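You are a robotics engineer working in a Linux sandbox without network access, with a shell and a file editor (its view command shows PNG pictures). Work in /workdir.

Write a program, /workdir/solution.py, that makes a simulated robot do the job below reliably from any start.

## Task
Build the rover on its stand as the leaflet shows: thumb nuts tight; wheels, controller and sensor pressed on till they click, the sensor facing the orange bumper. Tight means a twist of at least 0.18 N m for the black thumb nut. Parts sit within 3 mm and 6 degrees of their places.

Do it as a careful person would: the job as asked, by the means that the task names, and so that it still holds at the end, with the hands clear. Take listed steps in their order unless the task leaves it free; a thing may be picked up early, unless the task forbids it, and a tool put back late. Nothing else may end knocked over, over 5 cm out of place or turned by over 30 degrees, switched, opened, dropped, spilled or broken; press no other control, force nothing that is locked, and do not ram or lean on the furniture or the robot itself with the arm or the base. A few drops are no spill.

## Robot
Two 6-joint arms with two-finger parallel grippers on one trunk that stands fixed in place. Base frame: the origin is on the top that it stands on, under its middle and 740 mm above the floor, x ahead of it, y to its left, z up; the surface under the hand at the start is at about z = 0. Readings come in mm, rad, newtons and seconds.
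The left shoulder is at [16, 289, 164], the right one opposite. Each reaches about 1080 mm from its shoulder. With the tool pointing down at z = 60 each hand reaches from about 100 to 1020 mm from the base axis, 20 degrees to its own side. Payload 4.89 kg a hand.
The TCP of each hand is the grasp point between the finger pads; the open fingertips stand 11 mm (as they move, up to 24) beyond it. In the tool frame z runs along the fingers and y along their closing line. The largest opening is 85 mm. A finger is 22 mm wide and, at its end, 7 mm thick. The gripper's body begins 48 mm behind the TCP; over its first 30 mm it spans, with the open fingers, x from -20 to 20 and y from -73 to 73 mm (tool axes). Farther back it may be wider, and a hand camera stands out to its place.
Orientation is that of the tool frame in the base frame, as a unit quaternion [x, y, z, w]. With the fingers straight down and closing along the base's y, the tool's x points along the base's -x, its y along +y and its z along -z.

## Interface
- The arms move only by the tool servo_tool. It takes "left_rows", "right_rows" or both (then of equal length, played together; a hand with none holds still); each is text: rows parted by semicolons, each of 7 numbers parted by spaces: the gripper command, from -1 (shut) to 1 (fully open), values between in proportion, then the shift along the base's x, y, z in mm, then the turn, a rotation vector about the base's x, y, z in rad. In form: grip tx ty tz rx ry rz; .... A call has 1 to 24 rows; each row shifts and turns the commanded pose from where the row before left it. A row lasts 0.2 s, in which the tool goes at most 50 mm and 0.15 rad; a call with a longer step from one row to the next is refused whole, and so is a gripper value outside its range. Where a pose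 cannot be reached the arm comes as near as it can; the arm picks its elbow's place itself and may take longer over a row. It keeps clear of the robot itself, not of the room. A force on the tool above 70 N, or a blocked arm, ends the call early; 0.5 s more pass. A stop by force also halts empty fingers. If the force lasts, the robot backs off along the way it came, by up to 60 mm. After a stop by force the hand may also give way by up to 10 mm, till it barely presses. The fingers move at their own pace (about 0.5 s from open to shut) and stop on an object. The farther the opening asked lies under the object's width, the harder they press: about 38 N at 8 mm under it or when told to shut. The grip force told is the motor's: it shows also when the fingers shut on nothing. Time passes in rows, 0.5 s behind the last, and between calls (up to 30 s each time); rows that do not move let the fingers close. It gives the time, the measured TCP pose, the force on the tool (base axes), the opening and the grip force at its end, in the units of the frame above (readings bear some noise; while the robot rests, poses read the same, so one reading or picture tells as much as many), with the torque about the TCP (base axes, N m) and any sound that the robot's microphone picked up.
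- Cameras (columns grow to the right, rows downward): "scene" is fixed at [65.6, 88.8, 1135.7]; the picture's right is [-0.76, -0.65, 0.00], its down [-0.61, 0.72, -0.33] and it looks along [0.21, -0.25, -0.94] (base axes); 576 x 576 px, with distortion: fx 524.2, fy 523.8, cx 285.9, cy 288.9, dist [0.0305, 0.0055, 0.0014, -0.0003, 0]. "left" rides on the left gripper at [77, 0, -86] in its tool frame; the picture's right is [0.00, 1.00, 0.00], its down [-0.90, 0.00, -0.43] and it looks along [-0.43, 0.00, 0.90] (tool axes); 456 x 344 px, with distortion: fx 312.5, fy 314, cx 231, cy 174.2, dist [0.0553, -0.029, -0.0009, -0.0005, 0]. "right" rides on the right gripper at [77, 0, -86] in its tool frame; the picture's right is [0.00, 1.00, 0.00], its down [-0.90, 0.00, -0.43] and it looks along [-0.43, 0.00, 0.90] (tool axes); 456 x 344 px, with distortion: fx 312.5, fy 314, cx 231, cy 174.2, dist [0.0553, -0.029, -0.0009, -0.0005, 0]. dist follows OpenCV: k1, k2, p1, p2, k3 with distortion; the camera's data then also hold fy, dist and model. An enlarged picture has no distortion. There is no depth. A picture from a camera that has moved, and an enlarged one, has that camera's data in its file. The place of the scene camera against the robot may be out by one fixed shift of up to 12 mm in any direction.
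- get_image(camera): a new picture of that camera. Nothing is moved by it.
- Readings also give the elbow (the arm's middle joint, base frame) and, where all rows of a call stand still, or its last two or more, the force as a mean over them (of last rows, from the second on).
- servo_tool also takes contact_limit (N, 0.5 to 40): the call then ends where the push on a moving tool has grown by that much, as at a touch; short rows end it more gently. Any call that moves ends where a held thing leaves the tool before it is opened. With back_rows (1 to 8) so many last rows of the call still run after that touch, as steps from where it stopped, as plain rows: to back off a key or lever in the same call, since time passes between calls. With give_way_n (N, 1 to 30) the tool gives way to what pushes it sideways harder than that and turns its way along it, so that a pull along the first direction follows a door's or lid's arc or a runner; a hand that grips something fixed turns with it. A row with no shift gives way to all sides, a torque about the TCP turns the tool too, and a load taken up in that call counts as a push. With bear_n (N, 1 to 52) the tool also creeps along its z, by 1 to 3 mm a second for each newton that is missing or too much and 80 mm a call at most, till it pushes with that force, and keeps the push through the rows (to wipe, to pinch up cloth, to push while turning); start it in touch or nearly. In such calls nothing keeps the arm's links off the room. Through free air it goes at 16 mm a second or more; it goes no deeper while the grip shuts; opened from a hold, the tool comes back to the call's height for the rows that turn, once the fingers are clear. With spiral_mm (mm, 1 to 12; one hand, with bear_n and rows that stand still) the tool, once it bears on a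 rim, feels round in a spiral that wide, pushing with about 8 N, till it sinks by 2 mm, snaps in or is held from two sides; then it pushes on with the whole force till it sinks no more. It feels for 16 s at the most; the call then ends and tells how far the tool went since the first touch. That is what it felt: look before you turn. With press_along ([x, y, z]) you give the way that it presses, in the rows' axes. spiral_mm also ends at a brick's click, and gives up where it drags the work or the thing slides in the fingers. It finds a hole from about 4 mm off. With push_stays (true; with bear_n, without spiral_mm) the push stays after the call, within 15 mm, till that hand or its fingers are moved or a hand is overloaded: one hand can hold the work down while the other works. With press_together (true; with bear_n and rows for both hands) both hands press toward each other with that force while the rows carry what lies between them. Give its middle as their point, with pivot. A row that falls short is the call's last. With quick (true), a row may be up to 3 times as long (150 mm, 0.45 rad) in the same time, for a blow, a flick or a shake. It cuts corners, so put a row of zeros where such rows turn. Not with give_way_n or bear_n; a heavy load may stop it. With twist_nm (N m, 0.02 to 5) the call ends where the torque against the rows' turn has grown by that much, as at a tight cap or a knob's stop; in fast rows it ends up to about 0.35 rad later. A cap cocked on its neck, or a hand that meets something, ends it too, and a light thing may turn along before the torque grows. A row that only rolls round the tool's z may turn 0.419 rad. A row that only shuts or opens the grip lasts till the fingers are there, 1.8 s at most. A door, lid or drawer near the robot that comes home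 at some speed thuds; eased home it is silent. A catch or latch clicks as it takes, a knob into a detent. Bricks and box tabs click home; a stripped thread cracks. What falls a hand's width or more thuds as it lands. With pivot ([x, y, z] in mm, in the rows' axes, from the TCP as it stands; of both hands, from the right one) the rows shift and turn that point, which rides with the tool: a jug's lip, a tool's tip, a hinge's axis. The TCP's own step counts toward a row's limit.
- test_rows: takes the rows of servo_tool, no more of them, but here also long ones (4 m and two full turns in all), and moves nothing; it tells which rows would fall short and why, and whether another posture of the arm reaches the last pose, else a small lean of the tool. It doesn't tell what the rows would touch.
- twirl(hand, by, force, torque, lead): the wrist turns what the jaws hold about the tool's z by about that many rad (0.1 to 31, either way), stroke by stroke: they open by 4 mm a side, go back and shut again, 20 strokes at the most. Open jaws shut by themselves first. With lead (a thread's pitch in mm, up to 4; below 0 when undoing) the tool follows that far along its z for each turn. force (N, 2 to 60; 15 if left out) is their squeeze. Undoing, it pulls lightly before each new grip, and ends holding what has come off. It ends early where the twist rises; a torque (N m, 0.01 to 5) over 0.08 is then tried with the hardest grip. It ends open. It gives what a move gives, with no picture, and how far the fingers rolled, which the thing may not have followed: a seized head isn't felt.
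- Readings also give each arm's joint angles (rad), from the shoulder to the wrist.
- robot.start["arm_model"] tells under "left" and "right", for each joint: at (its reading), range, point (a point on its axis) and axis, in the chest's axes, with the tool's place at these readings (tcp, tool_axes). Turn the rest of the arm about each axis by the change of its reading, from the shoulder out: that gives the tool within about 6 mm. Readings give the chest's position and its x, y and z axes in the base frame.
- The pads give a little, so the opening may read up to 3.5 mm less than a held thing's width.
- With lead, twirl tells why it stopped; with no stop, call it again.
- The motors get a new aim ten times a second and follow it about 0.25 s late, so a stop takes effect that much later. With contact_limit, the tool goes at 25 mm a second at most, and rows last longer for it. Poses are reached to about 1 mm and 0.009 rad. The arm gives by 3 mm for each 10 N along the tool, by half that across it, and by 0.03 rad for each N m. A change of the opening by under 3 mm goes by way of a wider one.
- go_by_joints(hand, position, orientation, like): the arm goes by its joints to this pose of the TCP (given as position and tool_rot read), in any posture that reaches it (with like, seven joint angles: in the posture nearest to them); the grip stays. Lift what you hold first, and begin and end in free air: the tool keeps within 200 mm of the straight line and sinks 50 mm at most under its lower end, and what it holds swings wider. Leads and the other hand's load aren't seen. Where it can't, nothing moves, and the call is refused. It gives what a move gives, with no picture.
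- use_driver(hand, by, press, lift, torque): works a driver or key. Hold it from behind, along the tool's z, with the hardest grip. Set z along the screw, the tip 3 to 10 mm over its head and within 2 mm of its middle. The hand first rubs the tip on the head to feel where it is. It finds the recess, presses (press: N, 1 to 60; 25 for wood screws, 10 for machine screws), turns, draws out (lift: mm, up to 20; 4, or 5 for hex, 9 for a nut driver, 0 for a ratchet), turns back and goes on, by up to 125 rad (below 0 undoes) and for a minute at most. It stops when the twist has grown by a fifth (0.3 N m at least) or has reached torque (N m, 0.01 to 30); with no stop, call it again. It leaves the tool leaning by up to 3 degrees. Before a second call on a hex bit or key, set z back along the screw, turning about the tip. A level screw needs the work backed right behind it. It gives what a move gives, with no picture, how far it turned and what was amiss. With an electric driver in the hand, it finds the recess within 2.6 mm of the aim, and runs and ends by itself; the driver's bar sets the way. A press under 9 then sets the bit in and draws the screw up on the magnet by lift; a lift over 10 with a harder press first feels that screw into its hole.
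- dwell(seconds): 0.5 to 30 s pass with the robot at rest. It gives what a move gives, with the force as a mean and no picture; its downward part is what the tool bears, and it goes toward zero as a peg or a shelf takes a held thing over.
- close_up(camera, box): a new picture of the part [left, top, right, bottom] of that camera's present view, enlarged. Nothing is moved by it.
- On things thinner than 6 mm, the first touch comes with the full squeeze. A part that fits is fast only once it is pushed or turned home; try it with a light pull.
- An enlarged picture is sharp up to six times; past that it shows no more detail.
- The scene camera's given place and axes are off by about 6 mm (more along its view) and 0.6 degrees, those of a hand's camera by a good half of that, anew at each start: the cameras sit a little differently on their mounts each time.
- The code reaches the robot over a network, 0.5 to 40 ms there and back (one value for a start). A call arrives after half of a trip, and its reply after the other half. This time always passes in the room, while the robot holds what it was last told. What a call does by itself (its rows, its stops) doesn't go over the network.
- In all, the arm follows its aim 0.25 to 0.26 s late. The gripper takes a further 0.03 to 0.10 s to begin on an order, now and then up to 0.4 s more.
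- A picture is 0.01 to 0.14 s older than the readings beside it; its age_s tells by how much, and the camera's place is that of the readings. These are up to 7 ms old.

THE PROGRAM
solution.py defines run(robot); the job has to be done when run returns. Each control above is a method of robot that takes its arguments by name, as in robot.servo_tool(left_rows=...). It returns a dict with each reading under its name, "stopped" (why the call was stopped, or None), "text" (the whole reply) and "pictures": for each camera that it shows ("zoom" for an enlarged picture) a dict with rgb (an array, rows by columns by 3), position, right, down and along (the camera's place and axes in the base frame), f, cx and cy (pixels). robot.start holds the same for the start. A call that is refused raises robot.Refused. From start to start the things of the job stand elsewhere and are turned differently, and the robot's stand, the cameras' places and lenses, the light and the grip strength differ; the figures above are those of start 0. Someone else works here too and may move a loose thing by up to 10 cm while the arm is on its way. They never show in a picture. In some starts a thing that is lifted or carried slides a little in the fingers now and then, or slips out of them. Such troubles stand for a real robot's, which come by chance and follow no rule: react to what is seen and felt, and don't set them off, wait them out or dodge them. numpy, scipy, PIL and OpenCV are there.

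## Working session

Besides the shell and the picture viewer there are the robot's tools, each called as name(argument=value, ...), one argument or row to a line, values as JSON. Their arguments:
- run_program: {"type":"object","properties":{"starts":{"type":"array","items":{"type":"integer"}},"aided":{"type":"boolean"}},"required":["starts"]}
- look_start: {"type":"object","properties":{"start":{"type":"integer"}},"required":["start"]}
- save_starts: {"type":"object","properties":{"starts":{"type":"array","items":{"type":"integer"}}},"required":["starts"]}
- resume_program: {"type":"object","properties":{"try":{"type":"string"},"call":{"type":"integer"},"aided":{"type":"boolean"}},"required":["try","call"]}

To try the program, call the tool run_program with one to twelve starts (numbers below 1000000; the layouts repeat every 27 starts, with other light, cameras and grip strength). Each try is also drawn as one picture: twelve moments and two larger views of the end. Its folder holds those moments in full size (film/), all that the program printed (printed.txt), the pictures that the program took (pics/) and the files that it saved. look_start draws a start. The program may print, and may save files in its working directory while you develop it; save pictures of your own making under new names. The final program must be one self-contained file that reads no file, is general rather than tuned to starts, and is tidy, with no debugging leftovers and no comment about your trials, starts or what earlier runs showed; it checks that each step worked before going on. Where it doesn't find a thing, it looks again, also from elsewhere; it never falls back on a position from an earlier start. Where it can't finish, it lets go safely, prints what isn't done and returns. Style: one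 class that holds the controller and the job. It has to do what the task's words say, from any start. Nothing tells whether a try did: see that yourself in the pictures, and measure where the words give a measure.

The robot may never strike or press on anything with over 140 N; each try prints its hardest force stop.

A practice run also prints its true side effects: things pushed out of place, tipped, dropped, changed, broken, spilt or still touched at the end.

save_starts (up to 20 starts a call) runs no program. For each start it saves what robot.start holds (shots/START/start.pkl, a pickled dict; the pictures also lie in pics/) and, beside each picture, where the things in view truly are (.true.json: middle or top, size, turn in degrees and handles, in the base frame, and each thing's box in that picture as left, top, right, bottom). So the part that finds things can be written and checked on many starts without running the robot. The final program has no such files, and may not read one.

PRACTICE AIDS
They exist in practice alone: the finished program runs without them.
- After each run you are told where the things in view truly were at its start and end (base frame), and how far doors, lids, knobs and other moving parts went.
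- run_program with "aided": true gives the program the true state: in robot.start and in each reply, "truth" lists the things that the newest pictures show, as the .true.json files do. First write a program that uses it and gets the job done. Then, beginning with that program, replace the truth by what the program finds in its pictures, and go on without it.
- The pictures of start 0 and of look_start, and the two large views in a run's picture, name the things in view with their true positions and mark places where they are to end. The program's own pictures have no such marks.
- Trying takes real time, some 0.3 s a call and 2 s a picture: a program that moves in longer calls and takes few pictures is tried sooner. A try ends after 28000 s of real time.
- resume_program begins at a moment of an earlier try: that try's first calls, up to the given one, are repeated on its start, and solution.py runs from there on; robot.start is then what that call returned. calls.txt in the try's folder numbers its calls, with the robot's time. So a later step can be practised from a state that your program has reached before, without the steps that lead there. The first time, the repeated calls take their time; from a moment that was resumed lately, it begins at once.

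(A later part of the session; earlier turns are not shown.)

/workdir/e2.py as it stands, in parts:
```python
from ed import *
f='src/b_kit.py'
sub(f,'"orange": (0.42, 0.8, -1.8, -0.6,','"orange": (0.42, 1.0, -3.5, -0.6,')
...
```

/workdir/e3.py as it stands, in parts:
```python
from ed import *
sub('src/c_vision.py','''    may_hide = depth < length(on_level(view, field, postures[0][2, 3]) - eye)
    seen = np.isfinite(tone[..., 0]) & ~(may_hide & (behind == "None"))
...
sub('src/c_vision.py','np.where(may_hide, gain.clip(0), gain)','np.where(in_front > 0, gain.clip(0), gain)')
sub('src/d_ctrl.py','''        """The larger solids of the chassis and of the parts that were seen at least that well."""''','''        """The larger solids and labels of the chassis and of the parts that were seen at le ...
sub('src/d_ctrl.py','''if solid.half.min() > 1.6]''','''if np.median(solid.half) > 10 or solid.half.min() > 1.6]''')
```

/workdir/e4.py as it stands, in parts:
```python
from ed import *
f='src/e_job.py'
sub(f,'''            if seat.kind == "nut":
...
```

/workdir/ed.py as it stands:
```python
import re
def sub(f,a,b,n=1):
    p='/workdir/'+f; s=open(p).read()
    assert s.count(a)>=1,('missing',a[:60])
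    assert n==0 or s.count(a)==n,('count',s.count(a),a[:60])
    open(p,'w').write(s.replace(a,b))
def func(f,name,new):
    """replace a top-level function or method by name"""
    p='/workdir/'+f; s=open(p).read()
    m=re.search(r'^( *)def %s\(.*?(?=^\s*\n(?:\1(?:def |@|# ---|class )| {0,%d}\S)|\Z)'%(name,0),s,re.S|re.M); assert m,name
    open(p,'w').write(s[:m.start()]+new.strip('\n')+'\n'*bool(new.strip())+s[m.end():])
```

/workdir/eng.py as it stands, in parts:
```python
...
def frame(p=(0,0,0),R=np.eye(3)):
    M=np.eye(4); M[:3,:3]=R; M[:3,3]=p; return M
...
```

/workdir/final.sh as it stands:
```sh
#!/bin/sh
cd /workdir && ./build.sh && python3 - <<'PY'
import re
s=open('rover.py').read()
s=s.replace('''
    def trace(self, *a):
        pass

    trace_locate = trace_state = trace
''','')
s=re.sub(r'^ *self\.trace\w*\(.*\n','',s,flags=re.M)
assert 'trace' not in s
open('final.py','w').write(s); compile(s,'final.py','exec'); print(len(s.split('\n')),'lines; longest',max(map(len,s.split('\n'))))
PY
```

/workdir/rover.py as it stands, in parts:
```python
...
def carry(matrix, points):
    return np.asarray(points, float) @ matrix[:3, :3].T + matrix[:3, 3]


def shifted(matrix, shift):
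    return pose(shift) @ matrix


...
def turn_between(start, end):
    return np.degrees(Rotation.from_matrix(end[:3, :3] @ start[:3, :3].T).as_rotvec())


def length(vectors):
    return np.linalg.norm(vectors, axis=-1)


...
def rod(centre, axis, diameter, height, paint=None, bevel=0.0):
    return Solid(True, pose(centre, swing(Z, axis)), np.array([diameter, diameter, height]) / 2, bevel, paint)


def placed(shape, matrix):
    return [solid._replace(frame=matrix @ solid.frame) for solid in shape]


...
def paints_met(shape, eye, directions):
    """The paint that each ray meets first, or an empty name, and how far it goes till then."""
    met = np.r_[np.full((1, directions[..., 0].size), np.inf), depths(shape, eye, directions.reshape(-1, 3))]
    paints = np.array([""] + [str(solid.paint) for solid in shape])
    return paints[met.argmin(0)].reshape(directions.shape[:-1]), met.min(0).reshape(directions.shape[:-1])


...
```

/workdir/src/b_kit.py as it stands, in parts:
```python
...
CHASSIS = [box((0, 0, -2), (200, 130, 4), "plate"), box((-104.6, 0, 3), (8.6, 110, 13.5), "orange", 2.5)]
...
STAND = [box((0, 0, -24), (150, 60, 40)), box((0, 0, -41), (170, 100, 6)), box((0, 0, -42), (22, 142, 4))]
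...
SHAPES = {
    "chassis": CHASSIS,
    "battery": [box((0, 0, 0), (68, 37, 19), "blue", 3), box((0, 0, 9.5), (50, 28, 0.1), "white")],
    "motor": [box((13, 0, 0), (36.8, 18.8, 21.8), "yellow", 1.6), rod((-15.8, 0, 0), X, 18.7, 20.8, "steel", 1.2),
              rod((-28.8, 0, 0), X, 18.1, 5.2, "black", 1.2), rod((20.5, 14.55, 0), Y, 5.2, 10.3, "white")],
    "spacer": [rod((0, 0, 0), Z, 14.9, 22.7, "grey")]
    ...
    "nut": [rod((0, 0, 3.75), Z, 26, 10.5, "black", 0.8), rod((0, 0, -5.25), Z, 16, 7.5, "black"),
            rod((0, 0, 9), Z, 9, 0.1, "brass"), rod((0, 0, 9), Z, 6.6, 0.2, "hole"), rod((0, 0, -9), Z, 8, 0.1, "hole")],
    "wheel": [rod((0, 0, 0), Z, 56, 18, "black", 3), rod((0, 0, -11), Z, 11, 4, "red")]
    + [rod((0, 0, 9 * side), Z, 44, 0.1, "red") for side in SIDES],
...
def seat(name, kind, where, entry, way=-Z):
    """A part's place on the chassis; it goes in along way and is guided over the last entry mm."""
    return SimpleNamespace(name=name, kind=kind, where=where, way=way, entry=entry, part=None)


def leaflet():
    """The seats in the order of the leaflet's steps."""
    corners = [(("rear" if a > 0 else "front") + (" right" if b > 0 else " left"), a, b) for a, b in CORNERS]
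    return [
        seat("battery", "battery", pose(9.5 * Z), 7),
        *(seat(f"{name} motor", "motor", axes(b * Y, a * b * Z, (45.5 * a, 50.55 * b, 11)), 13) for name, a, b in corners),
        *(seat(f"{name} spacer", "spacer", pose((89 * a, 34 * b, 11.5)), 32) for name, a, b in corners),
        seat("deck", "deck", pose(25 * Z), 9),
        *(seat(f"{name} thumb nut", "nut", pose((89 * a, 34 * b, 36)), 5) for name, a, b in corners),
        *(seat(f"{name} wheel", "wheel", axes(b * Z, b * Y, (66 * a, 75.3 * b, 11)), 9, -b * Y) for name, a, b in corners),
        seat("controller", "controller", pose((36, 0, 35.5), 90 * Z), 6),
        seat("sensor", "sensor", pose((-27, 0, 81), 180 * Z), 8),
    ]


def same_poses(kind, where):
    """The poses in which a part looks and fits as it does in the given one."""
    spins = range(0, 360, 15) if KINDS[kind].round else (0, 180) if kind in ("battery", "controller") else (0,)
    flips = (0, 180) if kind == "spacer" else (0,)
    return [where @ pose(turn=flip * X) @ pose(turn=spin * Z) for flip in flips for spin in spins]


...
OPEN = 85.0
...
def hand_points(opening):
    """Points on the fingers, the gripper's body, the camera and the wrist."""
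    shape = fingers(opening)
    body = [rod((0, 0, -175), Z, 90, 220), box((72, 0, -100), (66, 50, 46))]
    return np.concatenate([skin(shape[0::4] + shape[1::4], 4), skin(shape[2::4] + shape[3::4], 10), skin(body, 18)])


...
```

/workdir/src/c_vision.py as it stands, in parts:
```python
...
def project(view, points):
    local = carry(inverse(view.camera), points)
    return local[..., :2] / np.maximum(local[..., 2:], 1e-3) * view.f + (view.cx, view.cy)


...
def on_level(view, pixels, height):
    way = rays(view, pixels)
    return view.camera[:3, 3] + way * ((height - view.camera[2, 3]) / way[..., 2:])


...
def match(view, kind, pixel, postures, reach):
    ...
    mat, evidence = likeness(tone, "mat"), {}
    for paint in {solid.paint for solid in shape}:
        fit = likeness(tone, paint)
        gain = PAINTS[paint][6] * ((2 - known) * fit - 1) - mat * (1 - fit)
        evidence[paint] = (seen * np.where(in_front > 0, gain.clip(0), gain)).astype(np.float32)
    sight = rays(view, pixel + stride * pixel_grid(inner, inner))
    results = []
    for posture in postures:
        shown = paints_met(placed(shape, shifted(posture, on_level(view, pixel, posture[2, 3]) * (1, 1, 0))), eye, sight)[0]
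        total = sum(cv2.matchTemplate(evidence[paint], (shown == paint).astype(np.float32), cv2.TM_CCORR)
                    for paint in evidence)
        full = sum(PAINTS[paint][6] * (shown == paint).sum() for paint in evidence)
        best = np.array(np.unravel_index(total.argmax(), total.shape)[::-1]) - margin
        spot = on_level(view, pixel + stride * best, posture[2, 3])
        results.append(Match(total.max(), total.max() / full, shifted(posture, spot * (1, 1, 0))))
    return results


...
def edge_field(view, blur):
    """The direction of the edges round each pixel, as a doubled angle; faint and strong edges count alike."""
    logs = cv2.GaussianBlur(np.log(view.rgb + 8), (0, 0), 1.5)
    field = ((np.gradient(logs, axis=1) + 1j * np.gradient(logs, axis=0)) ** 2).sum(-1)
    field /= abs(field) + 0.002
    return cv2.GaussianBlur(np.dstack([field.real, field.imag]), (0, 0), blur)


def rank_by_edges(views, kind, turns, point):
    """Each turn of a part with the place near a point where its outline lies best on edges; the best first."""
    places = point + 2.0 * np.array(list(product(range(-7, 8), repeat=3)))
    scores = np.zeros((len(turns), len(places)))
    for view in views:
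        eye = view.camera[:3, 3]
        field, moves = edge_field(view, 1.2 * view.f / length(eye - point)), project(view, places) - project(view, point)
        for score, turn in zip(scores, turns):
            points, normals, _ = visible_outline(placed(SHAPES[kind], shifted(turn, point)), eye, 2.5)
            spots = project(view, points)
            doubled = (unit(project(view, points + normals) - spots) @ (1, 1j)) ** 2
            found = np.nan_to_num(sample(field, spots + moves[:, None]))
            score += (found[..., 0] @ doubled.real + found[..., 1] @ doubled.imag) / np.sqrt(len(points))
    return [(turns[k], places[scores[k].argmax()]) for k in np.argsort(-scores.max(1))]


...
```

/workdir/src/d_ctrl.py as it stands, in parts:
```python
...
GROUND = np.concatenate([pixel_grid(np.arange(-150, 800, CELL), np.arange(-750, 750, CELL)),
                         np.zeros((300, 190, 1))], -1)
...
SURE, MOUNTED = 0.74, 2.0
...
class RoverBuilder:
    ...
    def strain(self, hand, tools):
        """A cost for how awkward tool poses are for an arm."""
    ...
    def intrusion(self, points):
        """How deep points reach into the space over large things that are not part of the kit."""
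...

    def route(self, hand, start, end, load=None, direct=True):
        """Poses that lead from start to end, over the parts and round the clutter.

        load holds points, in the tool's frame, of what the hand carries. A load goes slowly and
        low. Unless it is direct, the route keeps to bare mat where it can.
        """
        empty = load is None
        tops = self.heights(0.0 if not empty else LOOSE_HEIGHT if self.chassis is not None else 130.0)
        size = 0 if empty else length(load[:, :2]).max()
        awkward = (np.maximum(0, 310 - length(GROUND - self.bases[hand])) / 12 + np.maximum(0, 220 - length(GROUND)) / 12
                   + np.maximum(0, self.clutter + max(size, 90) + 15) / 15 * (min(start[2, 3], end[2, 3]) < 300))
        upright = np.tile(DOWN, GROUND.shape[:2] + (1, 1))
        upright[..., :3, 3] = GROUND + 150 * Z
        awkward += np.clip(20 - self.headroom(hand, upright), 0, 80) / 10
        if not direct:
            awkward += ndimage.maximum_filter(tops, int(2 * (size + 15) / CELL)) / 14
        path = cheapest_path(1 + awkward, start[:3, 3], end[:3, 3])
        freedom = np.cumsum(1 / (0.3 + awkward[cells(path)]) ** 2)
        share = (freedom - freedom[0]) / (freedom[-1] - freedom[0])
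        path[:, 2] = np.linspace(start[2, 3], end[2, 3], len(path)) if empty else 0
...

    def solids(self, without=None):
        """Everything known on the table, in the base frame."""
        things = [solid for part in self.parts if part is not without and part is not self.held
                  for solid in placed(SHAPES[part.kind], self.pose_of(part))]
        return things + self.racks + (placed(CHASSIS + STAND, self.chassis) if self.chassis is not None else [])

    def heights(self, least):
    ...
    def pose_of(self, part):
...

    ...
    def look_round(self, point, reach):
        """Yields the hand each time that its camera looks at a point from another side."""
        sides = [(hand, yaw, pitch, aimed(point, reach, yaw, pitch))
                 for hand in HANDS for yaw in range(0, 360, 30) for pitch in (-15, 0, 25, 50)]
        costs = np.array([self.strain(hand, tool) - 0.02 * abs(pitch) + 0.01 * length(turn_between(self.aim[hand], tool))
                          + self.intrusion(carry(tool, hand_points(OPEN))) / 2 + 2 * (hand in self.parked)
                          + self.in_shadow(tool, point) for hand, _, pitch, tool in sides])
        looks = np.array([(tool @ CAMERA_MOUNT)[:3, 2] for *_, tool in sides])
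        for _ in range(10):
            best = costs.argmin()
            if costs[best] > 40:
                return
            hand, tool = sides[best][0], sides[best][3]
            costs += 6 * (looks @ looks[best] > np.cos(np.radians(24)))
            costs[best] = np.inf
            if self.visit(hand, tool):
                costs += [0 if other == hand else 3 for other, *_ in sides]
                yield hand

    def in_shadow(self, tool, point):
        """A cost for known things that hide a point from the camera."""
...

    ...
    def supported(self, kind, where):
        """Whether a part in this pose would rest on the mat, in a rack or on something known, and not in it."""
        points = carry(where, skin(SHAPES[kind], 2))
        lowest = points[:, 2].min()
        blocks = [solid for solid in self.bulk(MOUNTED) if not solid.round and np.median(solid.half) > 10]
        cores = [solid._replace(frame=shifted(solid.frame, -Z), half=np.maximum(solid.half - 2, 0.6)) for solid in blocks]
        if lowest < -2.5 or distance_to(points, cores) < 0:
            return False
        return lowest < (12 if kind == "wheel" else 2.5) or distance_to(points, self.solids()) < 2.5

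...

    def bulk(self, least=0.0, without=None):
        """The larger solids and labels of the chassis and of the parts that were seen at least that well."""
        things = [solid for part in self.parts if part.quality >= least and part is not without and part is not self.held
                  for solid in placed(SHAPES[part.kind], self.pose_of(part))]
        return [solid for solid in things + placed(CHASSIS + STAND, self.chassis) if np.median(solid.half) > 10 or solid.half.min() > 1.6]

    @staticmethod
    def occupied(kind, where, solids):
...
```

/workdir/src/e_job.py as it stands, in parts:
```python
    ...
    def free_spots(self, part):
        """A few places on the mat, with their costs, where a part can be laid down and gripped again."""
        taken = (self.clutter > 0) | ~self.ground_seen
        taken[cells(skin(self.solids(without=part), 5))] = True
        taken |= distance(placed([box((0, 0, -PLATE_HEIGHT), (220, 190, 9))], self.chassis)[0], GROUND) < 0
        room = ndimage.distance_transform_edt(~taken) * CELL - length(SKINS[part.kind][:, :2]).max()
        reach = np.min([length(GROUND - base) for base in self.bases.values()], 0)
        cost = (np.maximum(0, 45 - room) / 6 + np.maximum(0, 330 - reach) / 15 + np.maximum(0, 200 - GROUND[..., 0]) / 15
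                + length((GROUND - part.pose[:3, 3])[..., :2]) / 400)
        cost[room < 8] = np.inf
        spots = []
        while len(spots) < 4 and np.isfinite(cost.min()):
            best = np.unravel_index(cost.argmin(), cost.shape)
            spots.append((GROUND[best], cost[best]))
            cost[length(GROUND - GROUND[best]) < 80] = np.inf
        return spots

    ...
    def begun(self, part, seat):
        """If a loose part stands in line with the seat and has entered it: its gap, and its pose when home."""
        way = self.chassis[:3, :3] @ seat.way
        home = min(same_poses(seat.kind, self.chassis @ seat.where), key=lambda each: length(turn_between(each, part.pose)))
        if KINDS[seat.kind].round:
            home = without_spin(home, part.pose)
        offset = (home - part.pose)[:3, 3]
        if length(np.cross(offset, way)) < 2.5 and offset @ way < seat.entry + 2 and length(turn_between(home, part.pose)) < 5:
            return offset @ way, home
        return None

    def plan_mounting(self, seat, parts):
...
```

```bash
cd /workdir && cat > e5.py <<'E'
from ed import *
sub('src/b_kit.py','''            rod((0, 0, 9), Z, 9, 0.1, "brass"), rod((0, 0, 9), Z, 6.6, 0.2, "hole"), rod((0, 0, -9), Z, 8, 0.1, "hole")],''','''            rod((0, 0, 9), Z, 9, 0.1, "brass"), rod((0, 0, 9), Z, 6.6, 0.2, "hole"),
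            rod((0, 0, -9), Z, 8, 0.1, "hole")],''')
sub('src/b_kit.py','''11)), 13) for name, a, b in corners),''','''11)), 13)
          for name, a, b in corners),''')
sub('src/b_kit.py','''9, -b * Y) for name, a, b in corners),''','''9, -b * Y)
          for name, a, b in corners),''')
sub('src/c_vision.py','''        shown = paints_met(placed(shape, shifted(posture, on_level(view, pixel, posture[2, 3]) * (1, 1, 0))), eye, sight)[0]
''','''        where = shifted(posture, on_level(view, pixel, posture[2, 3]) * (1, 1, 0))
        shown = paints_met(placed(shape, where), eye, sight)[0]
''')
sub('src/c_vision.py','''        field, moves = edge_field(view, 1.2 * view.f / length(eye - point)), project(view, places) - project(view, point)
''','''        field = edge_field(view, 1.2 * view.f / length(eye - point))
        moves = project(view, places) - project(view, point)
''')
sub('src/d_ctrl.py','''        awkward = (np.maximum(0, 310 - length(GROUND - self.bases[hand])) / 12 + np.maximum(0, 220 - length(GROUND)) / 12
''','''        awkward = (np.maximum(0, 310 - length(GROUND - self.bases[hand])) / 12
                   + np.maximum(0, 220 - length(GROUND)) / 12
''')
sub('src/d_ctrl.py','''        costs = np.array([self.strain(hand, tool) - 0.02 * abs(pitch) + 0.01 * length(turn_between(self.aim[hand], tool))
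                          + self.intrusion(carry(tool, hand_points(OPEN))) / 2 + 2 * (hand in self.parked)
                          + self.in_shadow(tool, point) for hand, _, pitch, tool in sides])
''','''        costs = np.array([self.strain(hand, tool) + self.intrusion(carry(tool, hand_points(OPEN))) / 2
                          + 0.01 * length(turn_between(self.aim[hand], tool)) + 2 * (hand in self.parked)
                          + self.in_shadow(tool, point) - 0.02 * abs(pitch) for hand, _, pitch, tool in sides])
''')
sub('src/d_ctrl.py','''        blocks = [solid for solid in self.bulk(MOUNTED) if not solid.round and np.median(solid.half) > 10]
        cores = [solid._replace(frame=shifted(solid.frame, -Z), half=np.maximum(solid.half - 2, 0.6)) for solid in blocks]
''','''        cores = [solid._replace(frame=shifted(solid.frame, -Z), half=np.maximum(solid.half - 2, 0.6))
                 for solid in self.bulk(MOUNTED) if not solid.round and np.median(solid.half) > 10]
''')
sub('src/d_ctrl.py','''    def bulk(self, least=0.0, without=None):
        """The larger solids and labels of the chassis and of the parts that were seen at least that well."""
        things = [solid for part in self.parts if part.quality >= least and part is not without and part is not self.held
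                  for solid in placed(SHAPES[part.kind], self.pose_of(part))]
        return [solid for solid in things + placed(CHASSIS + STAND, self.chassis) if np.median(solid.half) > 10 or solid.half.min() > 1.6]

''','')
sub('src/d_ctrl.py','''    def solids(self, without=None):
        """Everything known on the table, in the base frame."""
        things = [solid for part in self.parts if part is not without and part is not self.held
                  for solid in placed(SHAPES[part.kind], self.pose_of(part))]
        return things + self.racks + (placed(CHASSIS + STAND, self.chassis) if self.chassis is not None else [])
''','''    def kit(self, least=0.0, without=None):
        """The solids of the chassis and of the parts on the table that were seen at least that well."""
        parts = [part for part in self.parts if part.quality >= least and part is not without and part is not self.held]
        solids = [solid for part in parts for solid in placed(SHAPES[part.kind], self.pose_of(part))]
        return solids + placed(CHASSIS + STAND, self.chassis)

    def bulk(self, least=0.0, without=None):
        """The larger solids and the labels of the kit."""
        return [solid for solid in self.kit(least, without) if np.median(solid.half) > 10 or solid.half.min() > 1.6]

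    def solids(self, without=None):
        """Everything known on the table."""
        return self.kit(without=without) + self.racks
''')
sub('src/e_job.py','''        cost = (np.maximum(0, 45 - room) / 6 + np.maximum(0, 330 - reach) / 15 + np.maximum(0, 200 - GROUND[..., 0]) / 15
                + length(''','''        cost = (np.maximum(0, 45 - room) / 6 + np.maximum(0, 330 - reach) / 15
                + np.maximum(0, 200 - GROUND[..., 0]) / 15 + length(''')
sub('src/e_job.py','''        home = min(same_poses(seat.kind, self.chassis @ seat.where), key=lambda each: length(turn_between(each, part.pose)))
''','''        homes = same_poses(seat.kind, self.chassis @ seat.where)
        home = min(homes, key=lambda each: length(turn_between(each, part.pose)))
''')
sub('src/e_job.py','''        if length(np.cross(offset, way)) < 2.5 and offset @ way < seat.entry + 2 and length(turn_between(home, part.pose)) < 5:
            return offset @ way, home
        return None
''','''        in_line = length(np.cross(offset, way)) < 2.5 and length(turn_between(home, part.pose)) < 5
        return (offset @ way, home) if in_line and offset @ way < seat.entry + 2 else None
''')
E
PYTHONPATH=. python3 e5.py && ./final.sh; grep -v '^$' runs/024_start84/printed.txt | grep -B6 -A3 'SHORT' | cut -c1-230 | tail -30; python3 mont.py tmp/m.png 2 500 runs/024_start84/film/10_*.png runs/024_start84/film/11_*.png
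```

```text
1944 lines; longest 120
[821]   weigh spacer [274. -91.  75.] 64 0.25
[821]   weigh spacer [330.   5.  75.] 64 0.25
[821]   weigh spacer [-71. -94.  11.] 0 0.12
[821]   weigh spacer [331. -89.  75.] 63 0.25
[848]   locate spacer o72 [ 316.59 -104.7    29.75   -0.45  -91.97   -0.46] up [ 1.    0.   -0.03] a0.82 s0.31 97
[848]   found spacer [ 316.6 -104.7   29.8] 0.43
   #919 SHORT: right hand out of reach, approached as far as the arm can: row 3 (row 3: the arm would meet the other arm; short by 18.0 mm and 0.035 rad)
   test: left hand would fall short: row 1, 2, 3, 4, 5, 6, 7, 8, 9, 10, 11, 12, 13, 14, 15, 16, 17, 18, 19, 20, 21, 22, 23, 24 (row 1: the arm would meet the other arm; short by 36.0 mm and 0.105 rad; another 
   test: left hand would fall short: row 1, 2, 3, 4, 5, 6, 7, 8, 9, 10, 11, 12, 13, 14, 15, 16, 17, 18, 19, 20, 21, 22, 23, 24 (row 1: the arm would meet the other arm; short by 36.0 mm and 0.105 rad; another 
   test: right hand would fall short: row 1, 2 (row 1: the arm would meet the other arm; short by 4.0 mm and 0.087 rad; another posture of the arm reaches the last pose)
--
   test: right hand would fall short: row 1 (row 1: the arm would meet the other arm; short by 36.0 mm and 0.052 rad; another posture of the arm reaches the last pose)
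   test: right hand would fall short: row 1 (row 1: the arm would meet the other arm; short by 36.0 mm and 0.052 rad; another posture of the arm reaches the last pose)
   test: right hand would fall short: row 1, 2, 3, 4, 18, 19, 20, 21, 22, 23, 24 (row 1: the arm would meet the other arm; short by 36.0 mm and 0.052 rad; another posture of the arm reaches the last pose)
   test: right hand would fall short: row 1 (row 1: the arm would meet the other arm; short by 37.0 mm and 0.052 rad; another posture of the arm reaches the last pose)
[862] FAILED rear right spacer
[862] SAVED fail call 967
   #969 SHORT: right hand out of reach, approached as far as the arm can: row 1 (row 1: the arm would meet the other arm; short by 36.0 mm and 0.052 rad)
cpu 151.420716631
```

View /workdir/tmp/m.png

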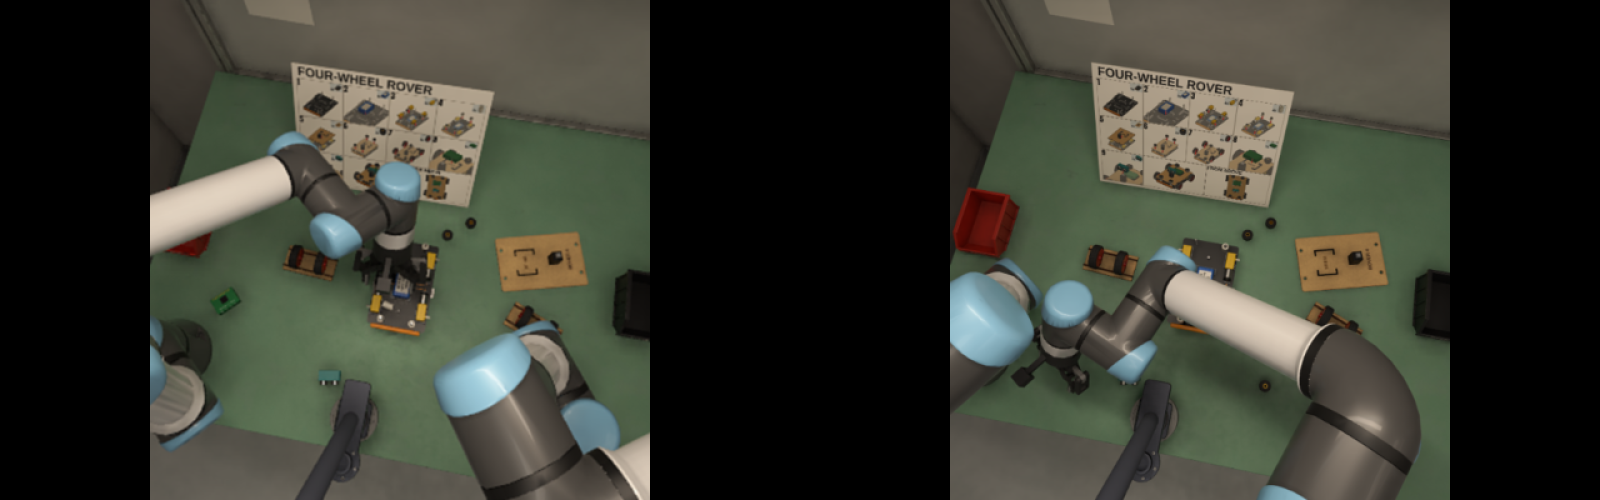

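```bash
cd /workdir && ls && wc -l src/*.py && cat final.sh && cat build.sh
```

```text
__pycache__
ba.py
build.sh
dev.py
dims1.py
dims2.py
dims3.py
dv.py
e1.py
e2.py
e3.py
e4.py
e5.py
ed.py
eng.py
final.py
final.sh
geo.py
lg.sh
mont.py
pics
rover.py
runs
shots
solution.py
src
st.sh
start0
t1.py
t10.py
t11.py
t12.py
t13.py
t14.py
t15.py
t16.py
t17.py
t18.py
t19.py
t2.py
t20.py
t21.py
t22.py
t23.py
t24.py
t25.py
t26.py
t27.py
t28.py
t29.py
t3.py
t30.py
t31.py
t32.py
t33.py
t34.py
t35.py
t36.py
t37.py
t38.py
t39.py
t4.py
t5.py
t6.py
t7.py
t8.py
t9.py
tmp
v1.py
xcal.py
xlib.py
   217 src/a_head.py
   248 src/b_kit.py
   310 src/c_vision.py
   605 src/d_ctrl.py
   580 src/e_job.py
  1960 total
#!/bin/sh
cd /workdir && ./build.sh && python3 - <<'PY'
import re
s=open('rover.py').read()
s=s.replace('''
    def trace(self, *a):
        pass

    trace_locate = trace_state = trace
''','')
s=re.sub(r'^ *self\.trace\w*\(.*\n','',s,flags=re.M)
assert 'trace' not in s
open('final.py','w').write(s); compile(s,'final.py','exec'); print(len(s.split('\n')),'lines; longest',max(map(len,s.split('\n'))))
PY
#!/bin/sh
cd /workdir && cat src/*.py > rover.py
```

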